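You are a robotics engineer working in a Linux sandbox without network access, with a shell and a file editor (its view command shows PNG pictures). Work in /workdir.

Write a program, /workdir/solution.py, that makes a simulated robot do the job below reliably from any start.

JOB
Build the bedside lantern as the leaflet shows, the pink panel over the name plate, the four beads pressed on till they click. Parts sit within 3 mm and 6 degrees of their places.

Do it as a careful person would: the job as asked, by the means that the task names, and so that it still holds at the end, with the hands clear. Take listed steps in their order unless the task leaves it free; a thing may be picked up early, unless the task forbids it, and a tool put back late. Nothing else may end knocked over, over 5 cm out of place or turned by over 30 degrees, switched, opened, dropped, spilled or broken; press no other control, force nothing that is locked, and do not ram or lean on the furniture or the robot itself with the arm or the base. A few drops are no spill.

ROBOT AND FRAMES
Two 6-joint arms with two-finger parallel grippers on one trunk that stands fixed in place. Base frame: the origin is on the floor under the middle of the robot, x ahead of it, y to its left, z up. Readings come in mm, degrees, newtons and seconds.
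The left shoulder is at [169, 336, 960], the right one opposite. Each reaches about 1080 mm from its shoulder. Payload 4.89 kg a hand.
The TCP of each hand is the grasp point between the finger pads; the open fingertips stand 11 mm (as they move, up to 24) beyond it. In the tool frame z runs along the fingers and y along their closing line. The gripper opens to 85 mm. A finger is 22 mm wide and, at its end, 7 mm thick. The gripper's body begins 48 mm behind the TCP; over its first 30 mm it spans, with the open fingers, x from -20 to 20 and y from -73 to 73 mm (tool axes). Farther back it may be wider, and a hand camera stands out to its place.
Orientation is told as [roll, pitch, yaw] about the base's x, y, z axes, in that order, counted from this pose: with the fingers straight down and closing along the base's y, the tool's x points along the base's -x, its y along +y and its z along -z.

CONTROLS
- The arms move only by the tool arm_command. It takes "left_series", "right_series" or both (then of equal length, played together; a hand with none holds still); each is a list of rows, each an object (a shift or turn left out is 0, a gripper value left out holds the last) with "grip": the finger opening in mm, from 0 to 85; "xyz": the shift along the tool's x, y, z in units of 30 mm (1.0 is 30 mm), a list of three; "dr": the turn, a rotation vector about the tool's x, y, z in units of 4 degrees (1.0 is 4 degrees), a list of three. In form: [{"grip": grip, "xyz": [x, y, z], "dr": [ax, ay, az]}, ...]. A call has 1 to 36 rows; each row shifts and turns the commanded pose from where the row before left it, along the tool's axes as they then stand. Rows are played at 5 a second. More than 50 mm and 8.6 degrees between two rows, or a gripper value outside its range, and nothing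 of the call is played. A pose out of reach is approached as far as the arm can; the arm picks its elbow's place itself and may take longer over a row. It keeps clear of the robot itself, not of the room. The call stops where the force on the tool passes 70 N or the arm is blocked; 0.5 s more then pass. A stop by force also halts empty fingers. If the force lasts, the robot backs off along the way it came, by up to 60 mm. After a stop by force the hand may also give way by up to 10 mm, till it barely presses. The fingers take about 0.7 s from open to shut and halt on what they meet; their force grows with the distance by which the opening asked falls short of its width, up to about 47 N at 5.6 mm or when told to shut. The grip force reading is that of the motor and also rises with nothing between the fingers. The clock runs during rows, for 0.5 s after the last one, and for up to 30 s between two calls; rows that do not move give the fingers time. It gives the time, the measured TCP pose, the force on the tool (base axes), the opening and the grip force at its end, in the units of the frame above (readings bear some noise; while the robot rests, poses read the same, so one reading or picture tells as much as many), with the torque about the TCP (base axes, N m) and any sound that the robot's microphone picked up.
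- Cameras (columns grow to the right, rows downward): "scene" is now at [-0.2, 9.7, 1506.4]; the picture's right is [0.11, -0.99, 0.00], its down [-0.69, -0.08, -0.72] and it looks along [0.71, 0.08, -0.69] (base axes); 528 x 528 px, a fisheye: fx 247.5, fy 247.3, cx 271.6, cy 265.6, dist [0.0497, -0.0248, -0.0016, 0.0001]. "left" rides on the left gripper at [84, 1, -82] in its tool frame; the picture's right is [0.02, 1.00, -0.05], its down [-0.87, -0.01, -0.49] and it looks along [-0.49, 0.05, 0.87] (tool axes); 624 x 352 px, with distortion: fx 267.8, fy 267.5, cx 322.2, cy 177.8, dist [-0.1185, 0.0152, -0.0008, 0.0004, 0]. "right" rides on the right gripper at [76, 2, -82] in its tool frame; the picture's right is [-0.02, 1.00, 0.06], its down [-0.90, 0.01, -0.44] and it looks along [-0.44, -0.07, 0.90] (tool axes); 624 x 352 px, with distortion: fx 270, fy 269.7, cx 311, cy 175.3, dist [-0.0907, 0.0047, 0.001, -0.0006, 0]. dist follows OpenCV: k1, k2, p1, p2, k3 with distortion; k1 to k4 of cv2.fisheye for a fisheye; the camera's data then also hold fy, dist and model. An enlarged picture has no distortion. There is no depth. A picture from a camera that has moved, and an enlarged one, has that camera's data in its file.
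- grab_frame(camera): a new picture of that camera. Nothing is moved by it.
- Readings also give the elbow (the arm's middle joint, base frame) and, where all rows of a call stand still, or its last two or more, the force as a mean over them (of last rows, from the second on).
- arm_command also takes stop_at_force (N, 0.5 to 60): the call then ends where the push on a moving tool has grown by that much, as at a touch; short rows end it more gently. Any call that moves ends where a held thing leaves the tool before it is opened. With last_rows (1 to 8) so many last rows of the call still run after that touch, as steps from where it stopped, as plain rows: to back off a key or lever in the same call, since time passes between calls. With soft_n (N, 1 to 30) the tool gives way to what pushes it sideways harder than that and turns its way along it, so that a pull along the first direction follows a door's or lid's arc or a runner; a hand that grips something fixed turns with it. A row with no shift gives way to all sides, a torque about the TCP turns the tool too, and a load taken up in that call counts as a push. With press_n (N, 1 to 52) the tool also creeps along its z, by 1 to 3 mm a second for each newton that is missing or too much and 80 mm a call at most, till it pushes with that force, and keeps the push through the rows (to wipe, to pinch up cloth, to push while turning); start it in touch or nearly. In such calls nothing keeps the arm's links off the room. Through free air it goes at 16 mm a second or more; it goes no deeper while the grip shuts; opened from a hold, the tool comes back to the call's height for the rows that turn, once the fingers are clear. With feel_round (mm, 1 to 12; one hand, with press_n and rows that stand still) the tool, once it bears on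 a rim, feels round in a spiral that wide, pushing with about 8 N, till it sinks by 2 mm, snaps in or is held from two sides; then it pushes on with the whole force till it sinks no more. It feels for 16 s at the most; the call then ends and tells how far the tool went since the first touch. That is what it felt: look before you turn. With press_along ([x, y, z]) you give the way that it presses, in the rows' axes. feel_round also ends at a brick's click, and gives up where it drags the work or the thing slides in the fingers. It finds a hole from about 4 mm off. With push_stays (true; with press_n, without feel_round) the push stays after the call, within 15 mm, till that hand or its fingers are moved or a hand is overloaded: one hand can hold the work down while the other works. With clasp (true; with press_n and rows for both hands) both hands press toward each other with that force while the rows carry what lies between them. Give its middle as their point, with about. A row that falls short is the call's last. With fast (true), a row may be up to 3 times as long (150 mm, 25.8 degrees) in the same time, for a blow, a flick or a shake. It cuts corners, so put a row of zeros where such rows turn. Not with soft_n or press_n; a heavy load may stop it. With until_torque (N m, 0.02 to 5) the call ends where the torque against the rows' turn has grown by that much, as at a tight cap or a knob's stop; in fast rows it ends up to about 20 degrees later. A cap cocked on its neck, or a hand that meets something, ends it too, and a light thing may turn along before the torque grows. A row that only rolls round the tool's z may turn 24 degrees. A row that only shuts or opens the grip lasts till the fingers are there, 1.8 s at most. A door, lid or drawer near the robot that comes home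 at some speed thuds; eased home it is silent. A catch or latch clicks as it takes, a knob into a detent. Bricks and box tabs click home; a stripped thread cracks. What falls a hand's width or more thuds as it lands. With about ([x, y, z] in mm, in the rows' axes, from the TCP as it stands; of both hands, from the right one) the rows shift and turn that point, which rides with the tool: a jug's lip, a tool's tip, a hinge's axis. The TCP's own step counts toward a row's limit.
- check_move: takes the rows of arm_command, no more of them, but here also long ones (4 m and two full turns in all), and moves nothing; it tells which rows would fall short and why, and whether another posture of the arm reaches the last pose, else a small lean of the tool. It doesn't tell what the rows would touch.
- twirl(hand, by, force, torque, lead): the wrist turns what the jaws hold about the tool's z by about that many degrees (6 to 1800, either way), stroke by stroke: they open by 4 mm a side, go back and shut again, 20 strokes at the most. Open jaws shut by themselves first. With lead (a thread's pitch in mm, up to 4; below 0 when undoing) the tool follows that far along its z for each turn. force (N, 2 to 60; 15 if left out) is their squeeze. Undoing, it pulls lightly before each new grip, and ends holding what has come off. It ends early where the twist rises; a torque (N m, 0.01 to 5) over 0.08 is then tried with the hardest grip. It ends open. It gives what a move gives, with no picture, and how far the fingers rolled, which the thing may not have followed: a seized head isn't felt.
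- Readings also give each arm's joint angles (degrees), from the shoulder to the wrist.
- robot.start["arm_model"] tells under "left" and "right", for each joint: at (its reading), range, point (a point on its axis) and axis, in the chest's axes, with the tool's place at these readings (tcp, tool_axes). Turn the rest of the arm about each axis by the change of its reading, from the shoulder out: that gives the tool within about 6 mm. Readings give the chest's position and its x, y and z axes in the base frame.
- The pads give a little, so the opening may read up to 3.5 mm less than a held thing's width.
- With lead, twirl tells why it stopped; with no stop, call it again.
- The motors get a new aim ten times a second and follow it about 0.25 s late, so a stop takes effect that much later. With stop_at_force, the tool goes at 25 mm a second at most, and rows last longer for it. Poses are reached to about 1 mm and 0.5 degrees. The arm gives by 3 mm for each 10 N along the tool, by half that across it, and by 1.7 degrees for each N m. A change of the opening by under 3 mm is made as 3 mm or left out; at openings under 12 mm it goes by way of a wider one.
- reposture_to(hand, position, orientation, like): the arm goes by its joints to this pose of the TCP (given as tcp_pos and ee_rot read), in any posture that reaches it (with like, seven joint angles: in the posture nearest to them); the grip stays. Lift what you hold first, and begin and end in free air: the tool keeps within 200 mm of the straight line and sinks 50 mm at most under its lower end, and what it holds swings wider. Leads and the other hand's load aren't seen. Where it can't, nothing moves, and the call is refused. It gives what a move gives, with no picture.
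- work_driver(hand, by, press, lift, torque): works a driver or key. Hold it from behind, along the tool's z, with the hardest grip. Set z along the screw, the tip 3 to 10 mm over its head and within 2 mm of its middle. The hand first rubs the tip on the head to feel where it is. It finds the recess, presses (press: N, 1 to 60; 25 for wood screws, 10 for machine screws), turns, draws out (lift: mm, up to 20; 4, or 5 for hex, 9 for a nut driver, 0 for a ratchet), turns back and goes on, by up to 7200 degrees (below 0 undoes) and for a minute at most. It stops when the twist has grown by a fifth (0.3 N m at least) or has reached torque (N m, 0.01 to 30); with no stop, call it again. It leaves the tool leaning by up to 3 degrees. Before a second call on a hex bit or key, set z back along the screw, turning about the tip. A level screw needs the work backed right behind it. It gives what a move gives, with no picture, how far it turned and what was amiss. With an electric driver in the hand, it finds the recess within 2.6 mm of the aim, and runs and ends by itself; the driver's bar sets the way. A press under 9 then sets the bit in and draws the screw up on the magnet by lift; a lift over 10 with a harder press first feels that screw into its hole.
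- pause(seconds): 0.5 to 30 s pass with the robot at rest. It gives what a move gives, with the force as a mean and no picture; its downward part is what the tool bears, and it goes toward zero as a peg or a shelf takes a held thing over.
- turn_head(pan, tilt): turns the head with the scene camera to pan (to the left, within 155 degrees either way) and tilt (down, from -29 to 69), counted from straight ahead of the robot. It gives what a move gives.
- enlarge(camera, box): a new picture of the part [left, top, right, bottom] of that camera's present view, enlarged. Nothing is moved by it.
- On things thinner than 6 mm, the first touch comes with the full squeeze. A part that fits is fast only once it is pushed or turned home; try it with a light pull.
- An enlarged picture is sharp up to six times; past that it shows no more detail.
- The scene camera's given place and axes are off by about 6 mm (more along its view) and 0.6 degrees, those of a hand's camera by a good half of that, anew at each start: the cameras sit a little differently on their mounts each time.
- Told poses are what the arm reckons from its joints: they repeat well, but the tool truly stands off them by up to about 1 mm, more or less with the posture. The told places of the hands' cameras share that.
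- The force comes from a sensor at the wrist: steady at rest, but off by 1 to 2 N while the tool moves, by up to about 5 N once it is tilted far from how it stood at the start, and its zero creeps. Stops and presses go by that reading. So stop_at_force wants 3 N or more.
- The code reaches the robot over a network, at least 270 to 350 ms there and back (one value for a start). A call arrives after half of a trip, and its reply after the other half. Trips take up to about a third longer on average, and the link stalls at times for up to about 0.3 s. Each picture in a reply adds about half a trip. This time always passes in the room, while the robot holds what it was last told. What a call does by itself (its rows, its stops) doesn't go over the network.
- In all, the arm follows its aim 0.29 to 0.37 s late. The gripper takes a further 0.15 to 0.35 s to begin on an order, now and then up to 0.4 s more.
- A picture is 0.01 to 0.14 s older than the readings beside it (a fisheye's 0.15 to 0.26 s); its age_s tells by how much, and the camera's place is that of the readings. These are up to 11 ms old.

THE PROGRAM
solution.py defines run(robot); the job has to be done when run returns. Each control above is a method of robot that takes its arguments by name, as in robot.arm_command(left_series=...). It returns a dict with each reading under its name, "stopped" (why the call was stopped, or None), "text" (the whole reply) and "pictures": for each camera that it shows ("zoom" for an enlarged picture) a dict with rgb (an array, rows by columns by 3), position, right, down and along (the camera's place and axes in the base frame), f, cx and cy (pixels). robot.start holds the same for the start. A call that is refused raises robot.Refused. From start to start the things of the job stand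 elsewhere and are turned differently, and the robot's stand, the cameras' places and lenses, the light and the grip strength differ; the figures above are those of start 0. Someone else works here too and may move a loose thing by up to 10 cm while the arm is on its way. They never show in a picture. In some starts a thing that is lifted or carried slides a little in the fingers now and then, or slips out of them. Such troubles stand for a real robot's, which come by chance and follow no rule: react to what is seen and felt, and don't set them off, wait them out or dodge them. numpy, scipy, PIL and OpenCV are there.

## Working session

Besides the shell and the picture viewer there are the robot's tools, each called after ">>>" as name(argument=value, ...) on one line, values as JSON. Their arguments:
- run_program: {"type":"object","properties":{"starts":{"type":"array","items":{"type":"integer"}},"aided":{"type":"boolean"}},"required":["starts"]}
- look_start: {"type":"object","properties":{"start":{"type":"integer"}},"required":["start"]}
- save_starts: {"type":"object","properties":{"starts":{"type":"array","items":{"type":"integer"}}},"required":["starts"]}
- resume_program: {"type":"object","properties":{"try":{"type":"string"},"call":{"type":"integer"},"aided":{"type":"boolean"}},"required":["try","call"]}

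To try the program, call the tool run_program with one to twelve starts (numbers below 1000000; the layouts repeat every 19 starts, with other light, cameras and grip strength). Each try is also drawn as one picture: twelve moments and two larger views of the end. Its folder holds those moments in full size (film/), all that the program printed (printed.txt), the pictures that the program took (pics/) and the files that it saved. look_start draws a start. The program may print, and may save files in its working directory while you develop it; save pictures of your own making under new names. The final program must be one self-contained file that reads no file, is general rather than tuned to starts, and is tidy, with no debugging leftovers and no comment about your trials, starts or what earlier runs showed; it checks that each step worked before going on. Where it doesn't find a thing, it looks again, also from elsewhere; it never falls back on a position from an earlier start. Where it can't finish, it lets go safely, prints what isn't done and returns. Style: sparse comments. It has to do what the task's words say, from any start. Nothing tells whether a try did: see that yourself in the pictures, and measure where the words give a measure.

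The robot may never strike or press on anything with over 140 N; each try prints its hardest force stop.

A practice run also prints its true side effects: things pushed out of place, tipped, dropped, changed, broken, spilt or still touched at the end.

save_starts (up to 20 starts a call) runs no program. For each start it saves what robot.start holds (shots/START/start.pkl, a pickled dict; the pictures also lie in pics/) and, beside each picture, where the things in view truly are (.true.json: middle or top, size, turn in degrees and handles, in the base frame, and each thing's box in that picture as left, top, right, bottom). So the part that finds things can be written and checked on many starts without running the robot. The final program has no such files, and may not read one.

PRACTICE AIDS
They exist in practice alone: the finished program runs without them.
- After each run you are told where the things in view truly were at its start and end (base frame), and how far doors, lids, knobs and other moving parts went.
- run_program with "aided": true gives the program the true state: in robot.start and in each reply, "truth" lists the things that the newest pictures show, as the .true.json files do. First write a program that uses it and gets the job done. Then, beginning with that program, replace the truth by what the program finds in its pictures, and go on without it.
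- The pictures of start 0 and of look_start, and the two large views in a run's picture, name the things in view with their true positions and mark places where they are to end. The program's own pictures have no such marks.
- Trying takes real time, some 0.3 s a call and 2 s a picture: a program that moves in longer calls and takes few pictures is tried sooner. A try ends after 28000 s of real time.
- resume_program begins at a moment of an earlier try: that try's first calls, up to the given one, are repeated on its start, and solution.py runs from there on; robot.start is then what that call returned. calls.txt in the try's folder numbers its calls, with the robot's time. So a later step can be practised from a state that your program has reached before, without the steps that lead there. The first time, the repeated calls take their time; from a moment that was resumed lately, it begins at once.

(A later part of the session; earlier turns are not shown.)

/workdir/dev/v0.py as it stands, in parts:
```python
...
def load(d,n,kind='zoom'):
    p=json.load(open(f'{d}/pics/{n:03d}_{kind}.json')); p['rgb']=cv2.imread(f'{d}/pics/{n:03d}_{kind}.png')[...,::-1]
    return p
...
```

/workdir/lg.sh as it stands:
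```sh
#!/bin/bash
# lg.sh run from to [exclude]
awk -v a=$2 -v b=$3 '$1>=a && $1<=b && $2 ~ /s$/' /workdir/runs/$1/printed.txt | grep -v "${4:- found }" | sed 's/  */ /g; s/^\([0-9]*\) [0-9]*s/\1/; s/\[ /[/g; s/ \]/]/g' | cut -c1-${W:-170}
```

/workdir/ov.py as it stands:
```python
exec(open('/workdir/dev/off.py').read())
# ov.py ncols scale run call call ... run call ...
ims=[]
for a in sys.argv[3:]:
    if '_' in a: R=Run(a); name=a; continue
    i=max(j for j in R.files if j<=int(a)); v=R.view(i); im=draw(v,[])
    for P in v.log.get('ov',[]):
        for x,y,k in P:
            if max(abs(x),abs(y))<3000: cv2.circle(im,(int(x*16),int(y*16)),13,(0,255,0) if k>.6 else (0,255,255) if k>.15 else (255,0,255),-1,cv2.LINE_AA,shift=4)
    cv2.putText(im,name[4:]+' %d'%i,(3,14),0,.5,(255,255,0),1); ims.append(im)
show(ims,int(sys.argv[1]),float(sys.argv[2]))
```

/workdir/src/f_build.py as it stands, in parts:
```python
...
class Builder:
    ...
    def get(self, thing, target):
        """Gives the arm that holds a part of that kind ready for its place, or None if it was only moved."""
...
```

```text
truly, at the end (base frame, mm): lantern base middle [627.0, -73.0, 766.0], turned -103.0 degrees; battery candle middle [627.0, -72.0, 812.0], turned 149.0 degrees; corner post middle [567.0, -111.0, 838.0], turned 77.0 degrees; corner post middle [589.0, -13.0, 838.0], turned 77.0 degrees; corner post middle [686.0, -35.0, 838.0], turned 167.0 degrees; corner post middle [665.0, -132.0, 838.0], turned 167.0 degrees; yellow lantern panel middle [616.0, -122.0, 837.0], turned 167.0 degrees; pink lantern panel middle [579.0, -61.0, 837.0], turned 78.0 degrees; blue lantern panel middle [676.0, -83.0, 837.0], turned 77.0 degrees; green lantern panel middle [638.0, -25.0, 837.0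], turned 167.0 degrees; lantern roof middle [628.0, -72.0, 914.0], turned -13.0 degrees; roof bead middle [665.0, -132.0, 914.0], turned 164.0 degrees; roof bead middle [589.0, -13.0, 914.0], turned -160.0 degrees; roof bead middle [567.0, -110.0, 914.0], turned 129.0 degrees; pink pyjama shorts middle [523.0, -656.0, 782.0], its own corners (two of the hem, then the upper outer ends) [[504.0, -699.0, 750.0], [633.0, -713.0, 750.0], [651.0, -610.0, 754.0], [510.0, -559.0, 751.0]], the middle of its top edge [600.0, -649.0, 750.0], 18% lying open; lantern post tray middle [506.0, -387.0, 762.0], turned -101.0 degrees















































































































































































































































































































































































































































































































































































































































































































































































































































































































































































































































































































































































































































































































































































































































































































































































































































































































































































































































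



































































































































































































































































































































































































































































































































































































61 SETBACK candle it isn't where it was seen; 242 SLIPPED roof [584.7 202.3 822.7]; 263 CAUGHT roof 15.5; 285 RETRY roof 18.4; 384 END [] cpu 82

start 303: the program ran to its end; ended at 788 s after 334 calls; force stops 0; side effects: none; picture: runs/031_start303/film.png
truly, at the start (base frame, mm): lantern base middle [656.0, 136.0, 766.0], turned -36.0 degrees; battery candle middle [658.0, -161.0, 787.0], turned 154.0 degrees; corner post middle [612.0, -216.0, 834.0], turned -80.0 degrees; corner post middle [603.0, -163.0, 834.0], turned -80.0 degrees; corner post middle [594.0, -109.0, 834.0], turned -80.0 degrees; corner post middle [584.0, -55.0, 834.0], turned -80.0 degrees; yellow lantern panel middle [495.0, 323.0, 813.0], turned 106.0 degrees; pink lantern panel middle [447.0, 310.0, 813.0], turned 106.0 degrees; blue lantern panel middle [417.0, 417.0, 813.0], turned 106.0 degrees; green lantern panel middle [466.0, 431.0, 813.0], turned 106.0 degrees; lantern roof middle [580.0, 404.0, 769.0], turned -79.0 degrees; roof bead middle [773.0, -161.0, 762.0], turned -155.0 degrees; roof bead middle [757.0, -38.0, 762.0], turned -25.0 degrees; roof bead middle [689.0,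 -211.0, 762.0], turned 40.0 degrees; roof bead middle [715.0, -82.0, 762.0], turned 127.0 degrees; lantern panel tray middle [537.0, 393.0, 760.0], turned 106.0 degrees
truly, at the end (base frame, mm): lantern base middle [656.0, 136.0, 766.0], turned -36.0 degrees; battery candle middle [656.0, 137.0, 812.0], turned -33.0 degrees; corner post middle [646.0, 207.0, 838.0], turned 143.0 degrees; corner post middle [586.0, 125.0, 838.0], turned -36.0 degrees; corner post middle [667.0, 66.0, 838.0], turned -126.0 degrees; corner post middle [727.0, 147.0, 838.0], turned -36.0 degrees; yellow lantern panel middle [698.0, 107.0, 837.0], turned -127.0 degrees; pink lantern panel middle [627.0, 95.0, 837.0], turned 144.0 degrees; blue lantern panel middle [687.0, 176.0, 837.0], turned -36.0 degrees; green lantern panel middle [616.0, 166.0, 837.0], turned 54.0 degrees; lantern roof middle [656.0, 136.0, 915.0], turned -126.0 degrees; roof bead middle [586.0, 125.0, 914.0], turned -131.0 degrees; roof bead middle [667.0, 66.0, 914.0], turned 14.0 degrees; roof bead middle [727.0, 147.0, 914.0], turned 151.0 degrees; lantern panel tray middle [537.0, 393.0, 760.0], turned 106.0 degrees















































































































































































































































































































































































































































































































































































































































































































































































































































































































































































































































































































































































































































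


































































































































































































































































































































































































































































































































































































































































































































































































































































































































































































































































































































































































































































































































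334 END [] cpu 75

start 304: the program ran to its end; ended at 862 s after 355 calls; force stops 0; side effects: none; picture: runs/031_start304/film.png
truly, at the start (base frame, mm): lantern base middle [899.0, 34.0, 756.0], turned -26.0 degrees; battery candle middle [934.0, -223.0, 777.0], turned 55.0 degrees; corner post middle [779.0, -306.0, 826.0], turned -94.0 degrees; corner post middle [783.0, -251.0, 826.0], turned -94.0 degrees; corner post middle [787.0, -196.0, 826.0], turned 173.0 degrees; corner post middle [791.0, -140.0, 826.0], turned -6.0 degrees; yellow lantern panel middle [758.0, 230.0, 804.0], turned 88.0 degrees; pink lantern panel middle [763.0, 342.0, 804.0], turned 88.0 degrees; blue lantern panel middle [707.0, 232.0, 804.0], turned 88.0 degrees; green lantern panel middle [711.0, 345.0, 804.0], turned 88.0 degrees; lantern roof middle [876.0, 297.0, 759.0], turned -87.0 degrees; roof bead middle [909.0, -313.0, 752.0], turned 50.0 degrees; roof bead middle [845.0, -289.0, 752.0], turned 39.0 degrees; roof bead middle [977.0, -276.0, 752.0], turned -125.0 degrees; roof bead middle [815.0, -333.0, 752.0], turned -23.0 degrees; lantern panel tray middle [819.0, 284.0, 751.0], turned 88.0 degrees
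truly, at the end (base frame, mm): lantern base middle [759.0, 26.0, 756.0], turned -26.0 degrees; battery candle middle [759.0, 26.0, 803.0], turned 74.0 degrees; corner post middle [827.0, 50.0, 829.0], turned 64.0 degrees; corner post middle [735.0, 95.0, 829.0], turned -26.0 degrees; corner post middle [691.0, 2.0, 829.0], turned -116.0 degrees; corner post middle [783.0, -42.0, 829.0], turned -26.0 degrees; yellow lantern panel middle [805.0, 4.0, 828.0], turned 64.0 degrees; pink lantern panel middle [737.0, -20.0, 828.0], turned -26.0 degrees; blue lantern panel middle [781.0, 72.0, 828.0], turned 154.0 degrees; green lantern panel middle [714.0, 49.0, 828.0], turned 64.0 degrees; lantern roof middle [759.0, 26.0, 907.0], turned -26.0 degrees; roof bead middle [735.0, 95.0, 907.0], turned -34.0 degrees; roof bead middle [827.0, 50.0, 907.0], turned 57.0 degrees; roof bead middle [783.0, -42.0, 907.0], turned -63.0 degrees
















































































































































































































































































































































































































































































































































































































































































































































































































































































































































































































































































































































































































































































































































































































































































































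
































































































































































































































































































































































































































































































































































































































































































































































































































































































































































































































28 SETBACK the base wasn't felt; 355 END [] cpu 99

start 305: the program ran to its end; ended at 780 s after 332 calls; force stops 0; side effects: none; picture: runs/031_start305/film.png
truly, at the start (base frame, mm): lantern base middle [646.0, 92.0, 751.0], turned 146.0 degrees; battery candle middle [588.0, 239.0, 772.0], turned 36.0 degrees; corner post middle [697.0, 419.0, 819.0], turned 95.0 degrees; corner post middle [701.0, 366.0, 819.0], turned -88.0 degrees; corner post middle [706.0, 312.0, 819.0], turned 95.0 degrees; corner post middle [711.0, 259.0, 819.0], turned -174.0 degrees; yellow lantern panel middle [705.0, -127.0, 796.0], turned -66.0 degrees; pink lantern panel middle [733.0, -235.0, 798.0], turned -69.0 degrees; green lantern panel middle [780.0, -218.0, 798.0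], turned -69.0 degrees; blue lantern panel middle [742.0, -115.0, 798.0], turned -69.0 degrees; lantern roof middle [610.0, -232.0, 754.0], turned 105.0 degrees; roof bead middle [539.0, 391.0, 747.0], turned -31.0 degrees; roof bead middle [652.0, 320.0, 747.0], turned -118.0 degrees; roof bead middle [518.0, 253.0, 747.0], turned -147.0 degrees; roof bead middle [489.0, 402.0, 747.0], turned -168.0 degrees; lantern panel tray middle [661.0, -204.0, 746.0], turned -69.0 degrees
truly, at the end (base frame, mm): lantern base middle [646.0, 91.0, 751.0], turned 146.0 degrees; battery candle middle [647.0, 91.0, 797.0], turned 107.0 degrees; corner post middle [577.0, 78.0, 822.0], turned -125.0 degrees; corner post middle [659.0, 22.0, 822.0], turned 146.0 degrees; corner post middle [715.0, 104.0, 822.0], turned 146.0 degrees; corner post middle [633.0, 160.0, 822.0], turned -123.0 degrees; yellow lantern panel middle [605.0, 119.0, 821.0], turned 56.0 degrees; pink lantern panel middle [675.0, 132.0, 821.0], turned -34.0 degrees; green lantern panel middle [619.0, 49.0, 821.0], turned -34.0 degrees; blue lantern panel middle [687.0, 64.0, 821.0], turned 56.0 degrees; lantern roof middle [646.0, 91.0, 897.0], turned 146.0 degrees; roof bead middle [577.0, 78.0, 897.0], turned -64.0 degrees; roof bead middle [715.0, 104.0, 897.0], turned -137.0 degrees; roof bead middle [659.0, 22.0, 897.0], turned 179.0 degrees; roof bead middle [633.0, 160.0, 897.0], turned 158.0 degrees




































































































































































































































































































































































































































































































































































































































































































































































































































































































































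













































































































































































































































































































































































































































































































































































































































































































































































































































































































































































































































































































































































































































































































































































































































































































































































































































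332 END [] cpu 73

start 306: the program ran to its end; ended at 933 s after 409 calls; force stops 0; side effects: none; picture: runs/031_start306/film.png
truly, at the start (base frame, mm): lantern base middle [695.0, 192.0, 752.0], turned -35.0 degrees; battery candle middle [539.0, 548.0, 772.0], turned -144.0 degrees; corner post middle [662.0, 603.0, 817.0], turned 111.0 degrees; corner post middle [680.0, 555.0, 817.0], turned -71.0 degrees; corner post middle [699.0, 507.0, 817.0], turned 111.0 degrees; corner post middle [717.0, 458.0, 817.0], turned 110.0 degrees; yellow lantern panel middle [729.0, -2.0, 797.0], turned -80.0 degrees; pink lantern panel middle [775.0, 6.0, 797.0], turned -80.0 degrees; blue lantern panel middle [794.0, -97.0, 797.0], turned -80.0 degrees; green lantern panel middle [748.0, -105.0, 797.0], turned -80.0 degrees; lantern roof middle [639.0, -66.0, 755.0], turned 104.0 degrees; roof bead middle [644.0, 443.0, 749.0], turned 177.0 degrees; roof bead middle [615.0, 589.0, 749.0], turned 143.0 degrees; roof bead middle [557.0, 371.0, 749.0], turned 27.0 degrees; roof bead middle [551.0, 454.0, 749.0], turned 69.0 degrees; lantern post tray middle [611.0, 500.0, 748.0], turned -69.0 degrees
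truly, at the end (base frame, mm): lantern base middle [679.0, 186.0, 752.0], turned -36.0 degrees; battery candle middle [679.0, 186.0, 796.0], turned 106.0 degrees; corner post middle [745.0, 197.0, 820.0], turned -36.0 degrees; corner post middle [668.0, 253.0, 820.0], turned -126.0 degrees; corner post middle [613.0, 176.0, 820.0], turned 54.0 degrees; corner post middle [690.0, 120.0, 820.0], turned 54.0 degrees; yellow lantern panel middle [718.0, 158.0, 819.0], turned 55.0 degrees; pink lantern panel middle [652.0, 147.0, 819.0], turned -36.0 degrees; green lantern panel middle [641.0, 214.0, 819.0], turned -126.0 degrees; lantern roof middle [679.0, 186.0, 893.0], turned -36.0 degrees; roof bead middle [668.0, 253.0, 893.0], turned 126.0 degrees; roof bead middle [613.0, 176.0, 893.0], turned 107.0 degrees; roof bead middle [690.0, 120.0, 893.0], turned -35.0 degrees; roof bead middle [745.0, 197.0, 893.0], turned 48.0 degrees; lantern post tray middle [613.0, 501.0, 748.0], turned -69.0 degrees




































































































































































































































































































































































































































































































































































































































































































































































































































































































































































































































































































































































































































































































































































































































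























































































































































































































































































































































































































































































































































































































































































































































114 CAUGHT post 16.8; 315 SETBACK bead the fingers met something; 344 SETBACK bead the fingers met something; 350 SETBACK bead the fingers met something; 357 SETBACK bead the fingers met something; 363 SETBACK bead the fingers met something; 370 SETBACK bead the fingers met something; 376 SETBACK bead the fingers met something; 386 SETBACK bead the fingers met something; 409 END [] cpu 88

start 307: the program ran to its end; ended at 762 s after 330 calls; force stops 0; side effects: none; picture: runs/031_start307/film.png
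truly, at the start (base frame, mm): lantern base middle [564.0, 142.0, 758.0], turned 120.0 degrees; battery candle middle [410.0, 440.0, 779.0], turned -14.0 degrees; corner post middle [613.0, 483.0, 827.0], turned 86.0 degrees; corner post middle [609.0, 428.0, 827.0], turned 86.0 degrees; corner post middle [606.0, 373.0, 827.0], turned 86.0 degrees; corner post middle [602.0, 318.0, 827.0], turned 86.0 degrees; yellow lantern panel middle [666.0, -29.0, 806.0], turned -78.0 degrees; pink lantern panel middle [690.0, -139.0, 806.0], turned -78.0 degrees; green lantern panel middle [740.0, -128.0, 806.0], turned -78.0 degrees; blue lantern panel middle [716.0, -18.0, 806.0], turned -78.0 degrees; lantern roof middle [571.0, -113.0, 761.0], turned -92.0 degrees; roof bead middle [518.0, 447.0, 754.0], turned 5.0 degrees; roof bead middle [467.0, 364.0, 754.0], turned 2.0 degrees; roof bead middle [423.0, 328.0, 754.0], turned 60.0 degrees; roof bead middle [567.0, 315.0, 754.0], turned 150.0 degrees; lantern post tray middle [517.0, 406.0, 753.0], turned -94.0 degrees
truly, at the end (base frame, mm): lantern base middle [565.0, 142.0, 758.0], turned 120.0 degrees; battery candle middle [564.0, 142.0, 804.0], turned -46.0 degrees; corner post middle [546.0, 72.0, 830.0], turned 30.0 degrees; corner post middle [495.0, 161.0, 830.0], turned -150.0 degrees; corner post middle [634.0, 124.0, 830.0], turned -60.0 degrees; corner post middle [583.0, 212.0, 830.0], turned 120.0 degrees; yellow lantern panel middle [539.0, 186.0, 829.0], turned -150.0 degrees; pink lantern panel middle [608.0, 168.0, 829.0], turned -60.0 degrees; green lantern panel middle [520.0, 117.0, 829.0], turned -60.0 degrees; blue lantern panel middle [591.0, 98.0, 829.0], turned -150.0 degrees; lantern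 roof middle [565.0, 142.0, 909.0], turned -60.0 degrees; roof bead middle [634.0, 124.0, 908.0], turned -35.0 degrees; roof bead middle [546.0, 72.0, 908.0], turned -81.0 degrees; roof bead middle [495.0, 161.0, 908.0], turned -14.0 degrees; roof bead middle [583.0, 212.0, 908.0], turned -172.0 degrees; lantern post tray middle [517.0, 406.0, 753.0], turned -94.0 degrees









































































































































































































































































































































































































































































































































































































































































































































































































































































































































































































































































































































































































































































































































































































































































































































































































































































































































































































































































































































































































































































































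


























































































































































































































































































































































































































61 SETBACK candle it isn't where it was seen; 330 END [] cpu 80

start 308: the program ran to its end; ended at 753 s after 320 calls; force stops 0; side effects: none; picture: runs/031_start308/film.png
truly, at the start (base frame, mm): lantern base middle [728.0, -44.0, 751.0], turned -109.0 degrees; battery candle middle [583.0, -212.0, 770.0], turned 85.0 degrees; corner post middle [725.0, -241.0, 815.0], turned 83.0 degrees; corner post middle [718.0, -291.0, 815.0], turned 83.0 degrees; corner post middle [711.0, -342.0, 815.0], turned -94.0 degrees; corner post middle [705.0, -392.0, 815.0], turned 83.0 degrees; yellow lantern panel middle [780.0, 157.0, 795.0], turned -95.0 degrees; pink lantern panel middle [743.0, 265.0, 795.0], turned -95.0 degrees; green lantern panel middle [733.0, 162.0, 795.0], turned -95.0 degrees; blue lantern panel middle [790.0, 261.0, 795.0], turned -95.0 degrees; lantern roof middle [644.0, 231.0, 754.0], turned 95.0 degrees; roof bead middle [653.0, -268.0, 747.0], turned 153.0 degrees; roof bead middle [581.0, -306.0, 747.0], turned 73.0 degrees; roof bead middle [513.0, -360.0, 747.0], turned -112.0 degrees; roof bead middle [677.0, -329.0, 747.0], turned 27.0 degrees; lantern panel tray middle [684.0, 218.0, 746.0], turned -95.0 degrees
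truly, at the end (base frame, mm): lantern base middle [728.0, -44.0, 751.0], turned -108.0 degrees; battery candle middle [728.0, -44.0, 794.0], turned 96.0 degrees; corner post middle [668.0, -74.0, 818.0], turned -18.0 degrees; corner post middle [698.0, 16.0, 818.0], turned 71.0 degrees; corner post middle [787.0, -15.0, 818.0], turned -18.0 degrees; corner post middle [757.0, -104.0, 818.0], turned 161.0 degrees; yellow lantern panel middle [713.0, -89.0, 817.0], turned -18.0 degrees; pink lantern panel middle [682.0, -30.0, 817.0], turned 71.0 degrees; green lantern panel middle [773.0, -60.0, 817.0], turned -109.0 degrees; blue lantern panel middle [743.0, 1.0, 817.0], turned 161.0 degrees; lantern roof middle [728.0, -44.0, 890.0], turned -19.0 degrees; roof bead middle [787.0, -15.0, 890.0], turned -176.0 degrees; roof bead middle [757.0, -104.0, 890.0], turned 51.0 degrees; roof bead middle [698.0, 16.0, 890.0], turned -117.0 degrees; roof bead middle [668.0, -74.0, 890.0], turned 48.0 degrees




































































































































































































































































































































































































































































































































































































































































































































































































































































































































































































































































































































































































































































































































































































































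













































































































































































































































































































































































































































































































































































































































































































































































































































































































































































































































































































































320 END [] cpu 66

start 309: the program ran to its end; ended at 742 s after 338 calls; force stops 0; side effects: none; picture: runs/031_start309/film.png
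truly, at the start (base frame, mm): lantern base middle [781.0, -67.0, 755.0], turned 100.0 degrees; battery candle middle [532.0, -334.0, 774.0], turned 153.0 degrees; corner post middle [714.0, -239.0, 816.0], turned 86.0 degrees; corner post middle [710.0, -287.0, 816.0], turned 86.0 degrees; corner post middle [707.0, -336.0, 816.0], turned -4.0 degrees; corner post middle [703.0, -384.0, 816.0], turned -3.0 degrees; yellow lantern panel middle [767.0, 142.0, 797.0], turned -96.0 degrees; pink lantern panel middle [778.0, 240.0, 797.0], turned -96.0 degrees; blue lantern panel middle [822.0, 236.0, 797.0], turned -96.0 degrees; green lantern panel middle [812.0, 137.0, 797.0], turned -96.0 degrees; lantern roof middle [686.0, 205.0, 758.0], turned 82.0 degrees; roof bead middle [661.0, -261.0, 751.0], turned -35.0 degrees; roof bead middle [674.0, -231.0, 751.0], turned -28.0 degrees; roof bead middle [569.0, -260.0, 751.0], turned 175.0 degrees; roof bead middle [651.0, -348.0, 751.0], turned 161.0 degrees; lantern post tray middle [629.0, -306.0, 751.0], turned -94.0 degrees
truly, at the end (base frame, mm): lantern base middle [720.0, -38.0, 755.0], turned 99.0 degrees; corner post middle [757.0, 13.0, 819.0], turned 99.0 degrees; corner post middle [771.0, -76.0, 819.0], turned 9.0 degrees; corner post middle [683.0, -90.0, 819.0], turned -171.0 degrees; corner post middle [668.0, -1.0, 819.0], turned -171.0 degrees; yellow lantern panel middle [713.0, 7.0, 818.0], turned 9.0 degrees; pink lantern panel middle [764.0, -32.0, 818.0], turned 99.0 degrees; blue lantern panel middle [676.0, -45.0, 818.0], turned 99.0 degrees; green lantern panel middle [727.0, -83.0, 818.0], turned 9.0 degrees; lantern roof middle [719.0, -39.0, 888.0], turned 99.0 degrees; roof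 bead middle [771.0, -76.0, 887.0], turned -56.0 degrees; roof bead middle [757.0, 13.0, 887.0], turned -4.0 degrees; roof bead middle [668.0, -1.0, 887.0], turned -176.0 degrees; roof bead middle [683.0, -90.0, 887.0], turned -177.0 degrees; pink pyjama shorts middle [635.0, -633.0, 772.0], its own corners (two of the hem, then the upper outer ends) [[618.0, -677.0, 740.0], [747.0, -686.0, 740.0], [761.0, -582.0, 745.0], [618.0, -536.0, 741.0]], the middle of its top edge [712.0, -623.0, 740.0], 18% lying open



























































































































































































































































































































































































































































































































































































































































































































































































































































































































































































































































































































































































































































































































































































































































































































































































































































































































































































































































































































































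




















































































































































































































































































































































































































































































































































































255 REVIEW post; 257 REVIEW post; 338 END [] cpu 67

start 310: the program ran to its end; ended at 760 s after 329 calls; force stops 0; side effects: none; picture: runs/031_start310/film.png
truly, at the start (base frame, mm): lantern base middle [590.0, -45.0, 765.0], turned 153.0 degrees; battery candle middle [671.0, 246.0, 785.0], turned 163.0 degrees; corner post middle [734.0, 296.0, 830.0], turned 73.0 degrees; corner post middle [719.0, 246.0, 830.0], turned 73.0 degrees; corner post middle [704.0, 196.0, 830.0], turned 73.0 degrees; corner post middle [688.0, 146.0, 830.0], turned 73.0 degrees; yellow lantern panel middle [650.0, -383.0, 810.0], turned -118.0 degrees; pink lantern panel middle [701.0, -289.0, 810.0], turned -118.0 degrees; blue lantern panel middle [608.0, -360.0, 810.0], turned -118.0 degrees; green lantern panel middle [659.0, -267.0, 810.0], turned -118.0 degrees; lantern roof middle [545.0, -237.0, 768.0], turned 63.0 degrees; roof bead middle [617.0, 150.0, 761.0], turned 59.0 degrees; roof bead middle [520.0, 183.0, 761.0], turned 96.0 degrees; roof bead middle [643.0, 202.0, 761.0], turned -53.0 degrees; roof bead middle [555.0, 329.0, 761.0], turned -170.0 degrees; lantern panel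 tray middle [584.0, -287.0, 760.0], turned -118.0 degrees
truly, at the end (base frame, mm): lantern base middle [591.0, -45.0, 765.0], turned 153.0 degrees; battery candle middle [591.0, -45.0, 809.0], turned -180.0 degrees; corner post middle [612.0, -109.0, 833.0], turned 62.0 degrees; corner post middle [526.0, -66.0, 833.0], turned -117.0 degrees; corner post middle [656.0, -24.0, 833.0], turned -27.0 degrees; corner post middle [570.0, 20.0, 833.0], turned 153.0 degrees; yellow lantern panel middle [548.0, -22.0, 832.0], turned -117.0 degrees; pink lantern panel middle [614.0, -2.0, 832.0], turned 153.0 degrees; blue lantern panel middle [569.0, -87.0, 832.0], turned 153.0 degrees; green lantern panel middle [634.0, -67.0, 832.0], turned -117.0 degrees; lantern roof middle [591.0, -44.0, 907.0], turned 153.0 degrees; roof bead middle [571.0, 20.0, 907.0], turned -45.0 degrees; roof bead middle [611.0, -109.0, 907.0], turned -7.0 degrees; roof bead middle [656.0, -24.0, 907.0], turned -65.0 degrees; roof bead middle [526.0, -66.0, 907.0], turned 163.0 degrees; pink pyjama shorts middle [566.0, -575.0, 781.0], its own corners (two of the hem, then the upper outer ends) [[551.0, -619.0, 749.0], [681.0, -623.0, 749.0], [690.0, -519.0, 753.0], [545.0, -479.0, 750.0]], the middle of its top edge [643.0, -562.0, 749.0], 18% lying open


















































































































































































































































































































































































































































































































































































































































































































































































































































































































































































































































































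































































































































































































































































































































































































































































































































































































































































































































































































































































































































































































































































































































































































































































































































































































































































































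329 END [] cpu 80

start 311: the program ran to its end; ended at 757 s after 336 calls; force stops 0; side effects: none; picture: runs/031_start311/film.png
truly, at the start (base frame, mm): lantern base middle [600.0, -84.0, 753.0], turned 13.0 degrees; battery candle middle [626.0, -374.0, 774.0], turned -14.0 degrees; corner post middle [496.0, -431.0, 824.0], turned -97.0 degrees; corner post middle [502.0, -375.0, 824.0], turned -97.0 degrees; corner post middle [509.0, -319.0, 824.0], turned -97.0 degrees; corner post middle [515.0, -263.0, 824.0], turned -97.0 degrees; yellow lantern panel middle [543.0, 182.0, 802.0], turned 80.0 degrees; pink lantern panel middle [564.0, 295.0, 802.0], turned 80.0 degrees; blue lantern panel middle [492.0, 192.0, 802.0], turned 80.0 degrees; green lantern panel middle [513.0, 304.0, 802.0], turned 80.0 degrees; lantern roof middle [668.0, 218.0, 756.0], turned 163.0 degrees; roof bead middle [643.0, -287.0, 749.0], turned 130.0 degrees; roof bead middle [554.0, -311.0, 749.0], turned 100.0 degrees; roof bead middle [708.0, -269.0, 749.0], turned -60.0 degrees; roof bead middle [680.0, -385.0, 749.0], turned 157.0 degrees; lantern panel tray middle [613.0, 228.0, 747.0], turned 80.0 degrees
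truly, at the end (base frame, mm): lantern base middle [600.0, -84.0, 753.0], turned 13.0 degrees; battery candle middle [601.0, -83.0, 800.0], turned -2.0 degrees; corner post middle [538.0, -45.0, 827.0], turned 102.0 degrees; corner post middle [561.0, -146.0, 827.0], turned 103.0 degrees; corner post middle [662.0, -124.0, 827.0], turned -77.0 degrees; yellow lantern panel middle [651.0, -73.0, 826.0], turned 103.0 degrees; pink lantern panel middle [612.0, -135.0, 826.0], turned 12.0 degrees; blue lantern panel middle [589.0, -34.0, 826.0], turned -167.0 degrees; green lantern panel middle [549.0, -96.0, 826.0], turned -77.0 degrees; lantern roof middle [600.0, -85.0, 906.0], turned 103.0 degrees; roof bead middle [538.0, -45.0, 906.0], turned 142.0 degrees; roof bead middle [639.0, -22.0, 906.0], turned 127.0 degrees; roof bead middle [561.0, -146.0, 906.0], turned -138.0 degrees; roof bead middle [662.0, -124.0, 906.0], turned 172.0 degrees; pink pyjama shorts middle [572.0, -618.0, 768.0], its own corners (two of the hem, then the upper outer ends) [[557.0, -663.0, 736.0], [687.0, -665.0, 736.0], [695.0, -561.0, 740.0], [550.0, -523.0, 737.0]], the middle of its top edge [649.0, -605.0, 736.0], 18% lying open










































































































































































































































































































































































































































































































































































































































































































































































































































































































































































































































































































































































































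


























































































































































































































































































































































































































































































































































































































































































































































































































































































































































































































































































































































































































































































































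295 SETBACK bead it isn't where it was seen; 336 END [] cpu 79
```

```bash
cd /workdir && W=150 ./lg.sh 031_start306 305 409 " found \| lantern \| says " | head -70; grep -E "rise|adjust" runs/031_start306/printed.txt | cut -c1-170
```

```text
305 pressed 42 0 short 2.7 [-0.9 0. 4.6]
306 pressed 56 1 short 1.7 [-4.4 1. 6.1]
308 placed [-0.36 0.33 0.] tilt 0.0
308 fetch bead left cost 42 [558.89 371.67 740.61] yaw -60 lean 0/0
312 seen [558.35 370.76 739.12] [0. 0. 0.] 0.94
315 SETBACK bead the fingers met something
315 fetch bead left cost 46 [615.81 587.48 740.61] yaw 30 lean 0/0
319 seen [616.66 589.82 739.8] [0. 0. 0.] 0.86
325 held [-1.25 0.86 1.13] [0.01 -0.37 -0.] 0.84/0.85
327 aimed [-0.58 0.49 14.96]
328 free bead 5.7
329 inserted short 3.2 [-0.4 -0.1 0.8]
334 pressed 25 0 short 2.6 [-0.3 0.7 2.2]
335 pressed 42 1 short 1.4 [-0.8 0. 3.4]
337 placed [-0.08 0.37 0.] tilt 0.0
337 fetch bead left cost 51 [558.35 370.76 739.12] yaw 105 lean 0/0
341 seen [557.26 371.83 739.64] [0. 0. 0.] 0.85
344 SETBACK bead the fingers met something
344 fetch bead left cost 55 [557.26 371.83 739.64] yaw -30 lean 0/0
348 seen [558.89 370.98 739.55] [0. 0. 0.] 0.88
350 SETBACK bead the fingers met something
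350 fetch bead left cost 50 [558.89 370.98 739.55] yaw 135 lean 0/0
354 seen [557.66 371.14 740.61] [0. 0. 0.] 0.96
357 SETBACK bead the fingers met something
357 fetch bead left cost 55 [557.66 371.14 740.61] yaw -90 lean 0/0
361 seen [558.19 371.02 739.26] [0. 0. 0.] 0.97
363 SETBACK bead the fingers met something
363 fetch bead left cost 62 [558.19 371.02 739.26] yaw 75 lean 0/0
367 seen [557.77 371.65 740.58] [0. 0. 0.] 0.84
370 SETBACK bead the fingers met something
370 fetch bead left cost 71 [557.77 371.65 740.58] yaw 165 lean 0/0
374 seen [558.42 370.74 741.3] [0. 0. 0.] 0.97
376 SETBACK bead the fingers met something
376 fetch bead left cost 74 [558.42 370.74 741.3] yaw -120 lean 0/0
381 seen [558.68 371.28 740.14] [0. 0. 0.] 0.93
386 SETBACK bead the fingers met something
386 fetch bead left cost 68 [558.68 371.28 740.14] yaw 15 lean 0/0
390 seen [558.91 371.79 738.82] [0. 0. 0.] 0.74
397 held [-0.15 1.02 0.02] [0.07 0.28 0.] 0.98/0.98
399 aimed [0.24 0.1 16.02]
400 free bead 4.8
401 inserted short 2.4 [-1.1 -0.2 1.]
405 pressed 25 0 short 2.3 [-1.3 0.3 3.]
406 pressed 42 1 short 1.4 [-1.5 0. 3.5]
408 placed [0.39 -0.28 0.] tilt 0.0
409 END []
18 36s adjust left [ 1.69  2.46 -0.  ] [-0.15 -0.03 -0.  ] [696.43 192.14 736.75] 0.9894 [0.98 0.99 0.94 0.94]
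20 45s rise -0.0857684868551587
29 64s adjust left [1.47 2.45 1.11] [-0.12  0.1  -0.74] [695.96 191.93 736.66] 0.9866 [0.89 0.98 0.88 0.94 0.96 0.92 0.95 0.94]
30 70s adjust scene [-0.76  0.08 11.82] [ 0.07 -0.91 -0.31] [695.96 191.93 736.66] 0.9866 [0.98]
48 112s adjust right [ 0.24 -0.16  0.  ] [ 0.21 -0.15  0.2 ] [679.12 187.12 731.33] 0.9838 [0.99 0.98 0.94 0.97]
50 120s rise 5.14501316403971
59 138s adjust right [ 0.71  1.32 -5.9 ] [ 0.15 -0.23  0.22] [678.99 186.99 736.48] 0.9855 [0.99 0.99 0.87 0.96 0.98 0.9  0.97 0.97]
```

```bash
cd /workdir && W=190 ./lg.sh 031_start304 0 70 " found \| lantern \| says " | head -30; echo; W=150 ./lg.sh 031_start302 235 305 " found \| says " | head -40
```

```text
6 base [900. 18. 740.] 1.04 [-2.51 1.73 3.21 0.02] 0.98988423773409 0.8655198663473129
8 leaflet (7.2465863, (('blue', 2), ('green', 3), ('yellow', 1), ('pink', 0))) 6.2450624
18 adjust left [2.47 -0.53 0.] [-0.33 -0.41 0.17] [898.99 33.29 736.05] 1.0666 [0.98 0.99 0.95 1.]
20 rise 2.1321512046139333
21 adjust left [2.43 0.2 -2.01] [-0.34 -0.42 0.16] [899. 33.29 738.18] 1.0667 [0.97 0.99 0.95 1.]
21 plate [(-0.0118360855, 180), (0.003940676, 90), (0.25, 0), (0.7616056, 270)]
22 adjust scene [-3.97 2.82 -2.43] [0.12 -0.6 -0.16] [899. 33.29 738.18] 1.0667 [0.99]
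24 leaflet (7.1950235, (('blue', 2), ('green', 3), ('yellow', 1), ('pink', 0))) 6.2636237
26 shift [-140. -20. 0.]
28 SETBACK the base wasn't felt
34 base [810. 60. 738.18] 1.12 [0.11 1.15 -1.02 -0.05] 0.9782661426020884 0.7762131202915633
36 leaflet (7.200423, (('blue', 2), ('green', 3), ('yellow', 1), ('pink', 0))) 6.2206974
46 adjust left [3.22 1.21 -2.01] [-0.27 -0.56 0.12] [808.91 60.32 740.13] 1.0606 [0.96 0.97 0.94 0.95]
48 rise -1.6496354555793005
57 adjust left [3.13 0.65 -0.74] [-0.28 -0.54 0.02] [808.77 60.32 738.48] 1.0612 [0.96 0.97 0.94 0.94 0.91 0.93 0.92 0.89]
57 plate [(-0.11966214, 90), (-0.09354683, 0), (-0.08672295, 180), (0.8562063, 270)]
58 adjust scene [-4.9 3.39 1.43] [0.16 -0.54 -0.24] [808.77 60.32 738.48] 1.0612 [0.98]
60 leaflet (7.2135277, (('blue', 2), ('green', 3), ('yellow', 1), ('pink', 0))) 6.199012
62 shift [-50. -40. 0.]

238 seen [584.34 201.41 754.25] [-0. -0.08 -0.] 0.94
242 SLIPPED roof [584.7 202.3 822.7]
245 lantern 0.85 [1.15 0.02 -0.15 0. 0. 0.14] ba0.3/0.96 po0.6/0.75 po0.3/0.81 po0.9/0.86 po0.2/0.92 bl0.2/0.67 gr0.2/1.00 ye0.2/0.73 pi0.2/0.92
251 fallen roof [0.95 0.95 0.95 0.95 0.95] (array([584.34, 202.7 , 770.31]), array([0., -0., 1.]))
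251 fetch roof left cost 6 [584.32 202.71 753.69] yaw -19 lean 0/0
255 seen [584.74 202.99 754.12] [-0.03 -0.01 0.] 0.93
260 held [-0.1 0.04 -0.3] [0.01 -0.2 -0.04] 1.01/1.01
260 lantern 0.75 [-0.86 -0.29 -0.01 0. 0. -0.18] ba0.1/1.00 po0.7/0.68 po0.7/0.60 pi0.3/1.00
262 aimed [-0.52 0.21 22.64]
263 CAUGHT roof 15.5
285 inserted short 18.4 [1.2 0. -1.9]
285 RETRY roof 18.4
288 held [-0.07 -0.2 2.96] [-0.06 0.14 4.19] 0.98/0.98
288 lantern 0.73 [0.14 -0.09 -0.01 0. 0. -0.03] ba0.1/1.00 po0.8/0.70 po0.7/0.58 pi0.3/0.98
290 aimed [0.01 -0.19 22.29]
291 free roof 12.2
292 inserted short -0.2 [1.3 0.2 0.2]
295 lantern 0.74 [-0.03 0.08 -0.02 0. 0. 0.1] ba0.2/1.00 po0.3/0.26 po0.3/0.44 ro0.8/0.79
295 placed [0.65 0.01 0.] tilt 0.0
295 fetch bead right cost 13 [433.39 -386.1 753.25] yaw -15 lean 0/0
300 seen [434.06 -386.31 752.02] [0. 0. 0.] 0.86
```

```bash
cd /workdir && cat dev/calls.py; python3 dev/calls.py 031_start306 312-315 | cut -c1-220; python3 dev/calls.py 031_start306 341-393 | cut -c1-200 | grep -i "force\|stop" | head -24
```

```text
import sys,pickle,numpy as np
L=pickle.load(open('/workdir/runs/'+sys.argv[1]+'/log.pkl','rb'))
for r in sys.argv[2:]:
  a,_,b=r.partition('-')
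  for i in range(int(a),int(b or a)+1):
    l=L[i]; o=l['out']; k=l['args']
    if l['call']!='arm_command': print(i,l['call'],k.get('camera')); continue
    h='left' if 'left_series' in k else 'right'; rows=k[h+'_series']
    print(i,'%.1f'%o['clock'],h[0],len(rows),np.round(np.sum([r.get('xyz',[0,0,0]) for r in rows],0)*30,1).tolist(),{a:b for a,b in k.items() if 'series' not in a} or '','->',o[h+'_tcp_pos'],o[h+'_ee_rot'],'F',o[h+'_ft_force'],'op',o[h+'_opening'],(o['stopped'] or '')[:18])
312 enlarge left
313 716.9 l 3 [-0.0, 0.0, 2.0]  -> [558.6, 371.2, 790.1] [0.0, 0.0, -60.0] F [-0.3, -0.3, 0.2] op 26.8 
314 719.0 l 7 [-0.0, 0.0, 25.0] {'stop_at_force': 5} -> [558.6, 370.9, 771.4] [-0.1, 0.0, -60.0] F [-0.2, -0.5, 0.1] op 26.8 stopped in row 7 (
315 720.5 l 3 [-0.0, -0.0, -19.0]  -> [558.5, 371.2, 790.5] [0.0, 0.0, -60.0] F [-0.8, -0.3, -0.1] op 26.8 
343 780.4 l 7 [-0.0, 0.0, 25.0] {'stop_at_force': 5} -> [557.8, 372.8, 771.6] [-0.1, 0.1, 105.0] F [0.1, -0.7, 0.1] op 26.8 stopped in row 7 (
349 793.3 l 7 [-0.8, 0.5, 25.0] {'stop_at_force': 5} -> [559.3, 370.8, 771.4] [-0.2, -0.1, -30.0] F [0.4, -0.3, 1.7] op 26.8 stopped in row 7 (
356 808.7 l 7 [-0.0, -0.0, 25.0] {'stop_at_force': 5} -> [557.2, 371.5, 771.4] [0.2, 0.0, 135.1] F [-0.2, -0.1, 0.5] op 26.8 stopped in row 7 (
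362 824.1 l 7 [0.0, 0.9, 26.0] {'stop_at_force': 5} -> [559.2, 371.2, 771.3] [0.3, -0.1, -90.0] F [-0.6, -0.4, 0.1] op 26.8 stopped in row 7 (
369 840.0 l 7 [-0.0, -0.1, 25.0] {'stop_at_force': 5} -> [559.2, 374.9, 771.5] [0.2, 0.2, 75.2] F [-0.6, -0.3, 0.6] op 26.8 stopped in row 7 (
375 852.6 l 7 [0.3, 0.9, 25.0] {'stop_at_force': 5} -> [554.2, 371.5, 771.4] [0.2, 0.0, 164.7] F [0.0, -0.4, 1.0] op 26.8 stopped in row 7 (
385 876.0 l 7 [0.9, -0.5, 25.0] {'stop_at_force': 5} -> [560.5, 375.3, 771.5] [-0.1, -0.1, -120.0] F [-0.1, 0.3, 0.2] op 26.8 stopped in row 7 (
393 895.2 l 6 [0.1, 0.0, 20.0] {'stop_at_force': 5} -> [558.9, 371.0, 770.2] [-0.1, -0.2, 15.0] F [0.3, 0.1, 0.3] op 26.8 
```

```bash
cd /workdir && python3 ov.py 3 0.5 031_start306 310 312 339 341 388 390 && ls -la m.*
```

```text
-rw-r--r-- 1 agent agent   54491 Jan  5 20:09 m.jpg
-rw-r--r-- 1 agent agent 2426721 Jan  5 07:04 m.png
```

```bash
cd /workdir && python3 - <<'EOF'
import pickle
L=pickle.load(open('runs/031_start306/log.pkl','rb'))
for i in (313,314,321,393): print(i, L[i]['out']['text'][:1100] if i==314 else [L[i]['out'][k] for k in ('left_tcp_pos','left_joint angles','left_elbow','stopped')]); 
EOF
python3 dev/calls.py 031_start306 270-300 | grep "force': 5}" | cut -c1-200
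```

```text
313 [[558.6, 371.2, 790.1], [-9.9, 22.0, 0.0, 123.2, 145.2, 90.0, -69.9], [217.9, 441.0, 1354.0], None]
314 clock: 719.0
left_tcp_pos: [558.6, 370.9, 771.4]
left_ee_rot: [-0.1, 0.0, -60.0]
left_ft_force: [-0.2, -0.5, 0.1]
left_ft_torque: [0.07, -0.04, 0.05]
left_opening: 26.8
left_finger_force: 0.3
left_joint angles: [-9.9, 24.5, 0.0, 123.7, 148.2, 90.0, -69.9]
left_elbow: [235.0, 444.0, 1347.1]
right_tcp_pos: [400.3, -559.8, 1109.5]
right_ee_rot: [-0.3, 0.2, -30.2]
right_ft_force: [0.6, -0.7, -0.6]
right_ft_torque: [0.11, 0.06, -0.01]
right_opening: 40.0
right_finger_force: 0.0
right_joint angles: [-43.5, -20.4, 0.0, 111.4, 90.8, 90.3, -13.3]
right_elbow: [-43.1, -312.9, 1358.0]
left joints allow a turn about the tool's z of: [100.0, -240.0]
chest position: [0.0, 0.1, 960.0]
chest axes: [[1.0, 0.0, 0.0], [0.0, 1.0, 0.0], [0.0, 0.0, 1.0]]
head pan, tilt: [0.0, 45.1]
stopped in row 7 (left hand): the force on the tool changed by as much as was asked; the commanded pose now lies on the row's line, as far along as the tool got
321 [[616.8, 590.0, 765.9], [-30.3, 32.4, 0.0, 110.0, 142.3, 90.0, -0.7], [260.0, 528.8, 1319.1], None]
393 [[558.9, 371.0, 770.2], [-9.9, 24.7, 0.0, 123.8, 148.7, 89.9, 5.1], [235.9, 443.9, 1346.0], None]
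272 633.0 l 3 [-0.0, 0.0, 9.0] {'stop_at_force': 5} -> [745.8, 196.1, 926.9] [-0.1, -0.1, -6.4] F [-0.9, 0.1, -0.8] op 17.6 
274 636.9 l 7 [0.0, 0.0, 11.0] {'stop_at_force': 5} -> [746.3, 196.2, 916.6] [-0.1, 0.0, -5.9] F [-0.4, 0.2, -0.4] op 17.6 
289 666.9 l 7 [-0.0, -0.1, 25.0] {'stop_at_force': 5} -> [645.0, 443.7, 766.6] [0.2, 0.1, 15.2] F [-0.3, 0.1, -0.3] op 26.8 
295 680.6 l 4 [0.0, -0.0, 10.0] {'stop_at_force': 5} -> [669.5, 252.5, 926.3] [0.1, -0.1, -35.6] F [-1.1, 0.0, -0.4] op 17.3 
298 686.1 l 8 [0.0, -0.0, 12.0] {'stop_at_force': 5} -> [669.4, 251.4, 915.2] [0.1, -0.1, -35.6] F [0.2, 0.2, -0.3] op 17.3 
```

View /workdir/m.jpg

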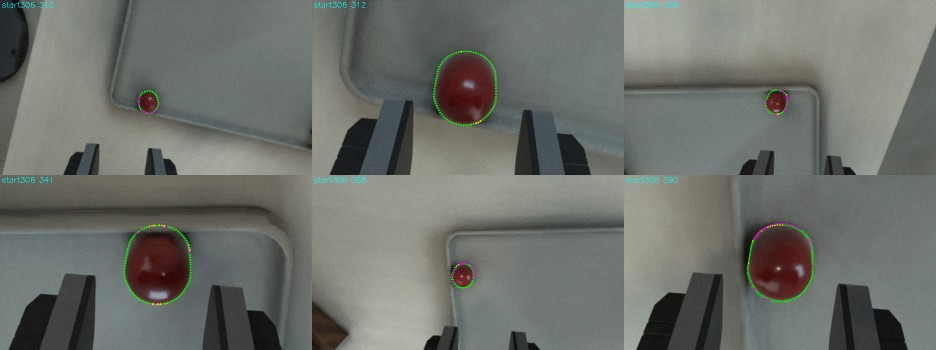

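```bash
cd /workdir && python3 - <<'EOF'
import pickle,numpy as np
T={301:(591,-343,-88),302:(506,-387,-101),306:(611,500,-69),307:(517,406,-94),309:(629,-306,-94)}
for s,t in T.items():
    L=pickle.load(open(f'runs/031_start{s}/log.pkl','rb')); last=None; out=[]
    for i,l in enumerate(L):
        for f in l.get('world',{}).get('fixtures',[]):
            if f['kind']=='post tray':
                P=f['pose']; v=(round(P[0,3]-t[0],1),round(P[1,3]-t[1],1),round((np.degrees(np.arctan2(P[1,0],P[0,0]))-t[2]+90)%180-90,1))
                if v!=last: out.append((i,*map(float,v))); last=v
    print(s,out)
EOF
grep "found post\|fetch post\|seen" runs/031_start306/printed.txt | cut -c1-110 | head -20
```

```text
301 [(12, -10.6, -7.9, -0.3), (37, -0.8, 0.6, -0.4), (59, -0.8, 1.2, -0.6)]
302 [(12, -2.5, -10.1, -0.4), (37, -2.5, 1.7, 0.0), (59, -2.6, 1.6, 0.0)]
306 [(12, -5.2, -16.6, -0.6), (42, -2.4, -1.7, 0.9), (65, 3.1, -4.5, 4.1)]
307 [(12, -17.0, -1.0, 1.1), (37, 1.6, -0.0, 0.3), (59, 0.6, -0.1, -0.2)]
309 [(12, -3.8, -3.3, 0.3), (44, -0.5, -1.2, 0.2), (67, -0.4, -0.0, -0.3)]
9 8s   found post [675.63 536.84 746.93] visible 0.87 support 0.93 quality 0.92
9 8s   found post [657.32 584.58 746.93] visible 0.86 support 0.99 quality 0.96
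9 8s   found post [695.13 489.7  746.93] visible 0.87 support 0.93 quality 0.89
9 8s   found post [711.47 440.46 746.93] visible 0.87 support 0.90 quality 0.89
33 70s   found post [676.8  553.47 743.57] visible 0.87 support 0.94 quality 0.92
33 70s   found post [657.42 600.62 743.57] visible 0.86 support 0.98 quality 0.96
33 70s   found post [696.93 506.55 743.57] visible 0.87 support 0.97 quality 0.91
33 70s   found post [715.18 458.2  743.57] visible 0.86 support 0.90 quality 0.88
67 156s   seen [539.61 548.02 742.22] [0. 0. 0.] 0.90
81 185s fetch post left cost 10 [657.42 600.62 743.57] yaw 115 lean 0/0
85 193s   seen [663.3  603.26 744.15] [ 0.47  0.05 -0.  ] 0.89
99 228s fetch post left cost 12 [682.56 556.45 743.57] yaw 110 lean 0/0
103 237s   seen [682.02 554.56 745.03] [ 0.46  0.07 -0.  ] 0.87
120 272s fetch post left cost 14 [701.15 507.64 743.57] yaw -68 lean 0/0
124 280s   seen [700.05 506.5  744.37] [-0.03  0.01  0.  ] 0.90
138 313s fetch post left cost 11 [718.73 458.98 743.57] yaw 21 lean 0/0
142 322s   seen [718.05 458.45 744.58] [ 0.01 -0.22  0.  ] 0.93
165 377s   seen [797.31 -96.27 741.65] [-2.47  0.02 -0.  ] 0.92
184 423s   seen [ 749.98 -105.07  743.38] [-2.33  0.22 -0.  ] 0.90
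205 474s   seen [731.33  -0.78 743.86] [-3.01  0.06 -0.  ] 0.96
```

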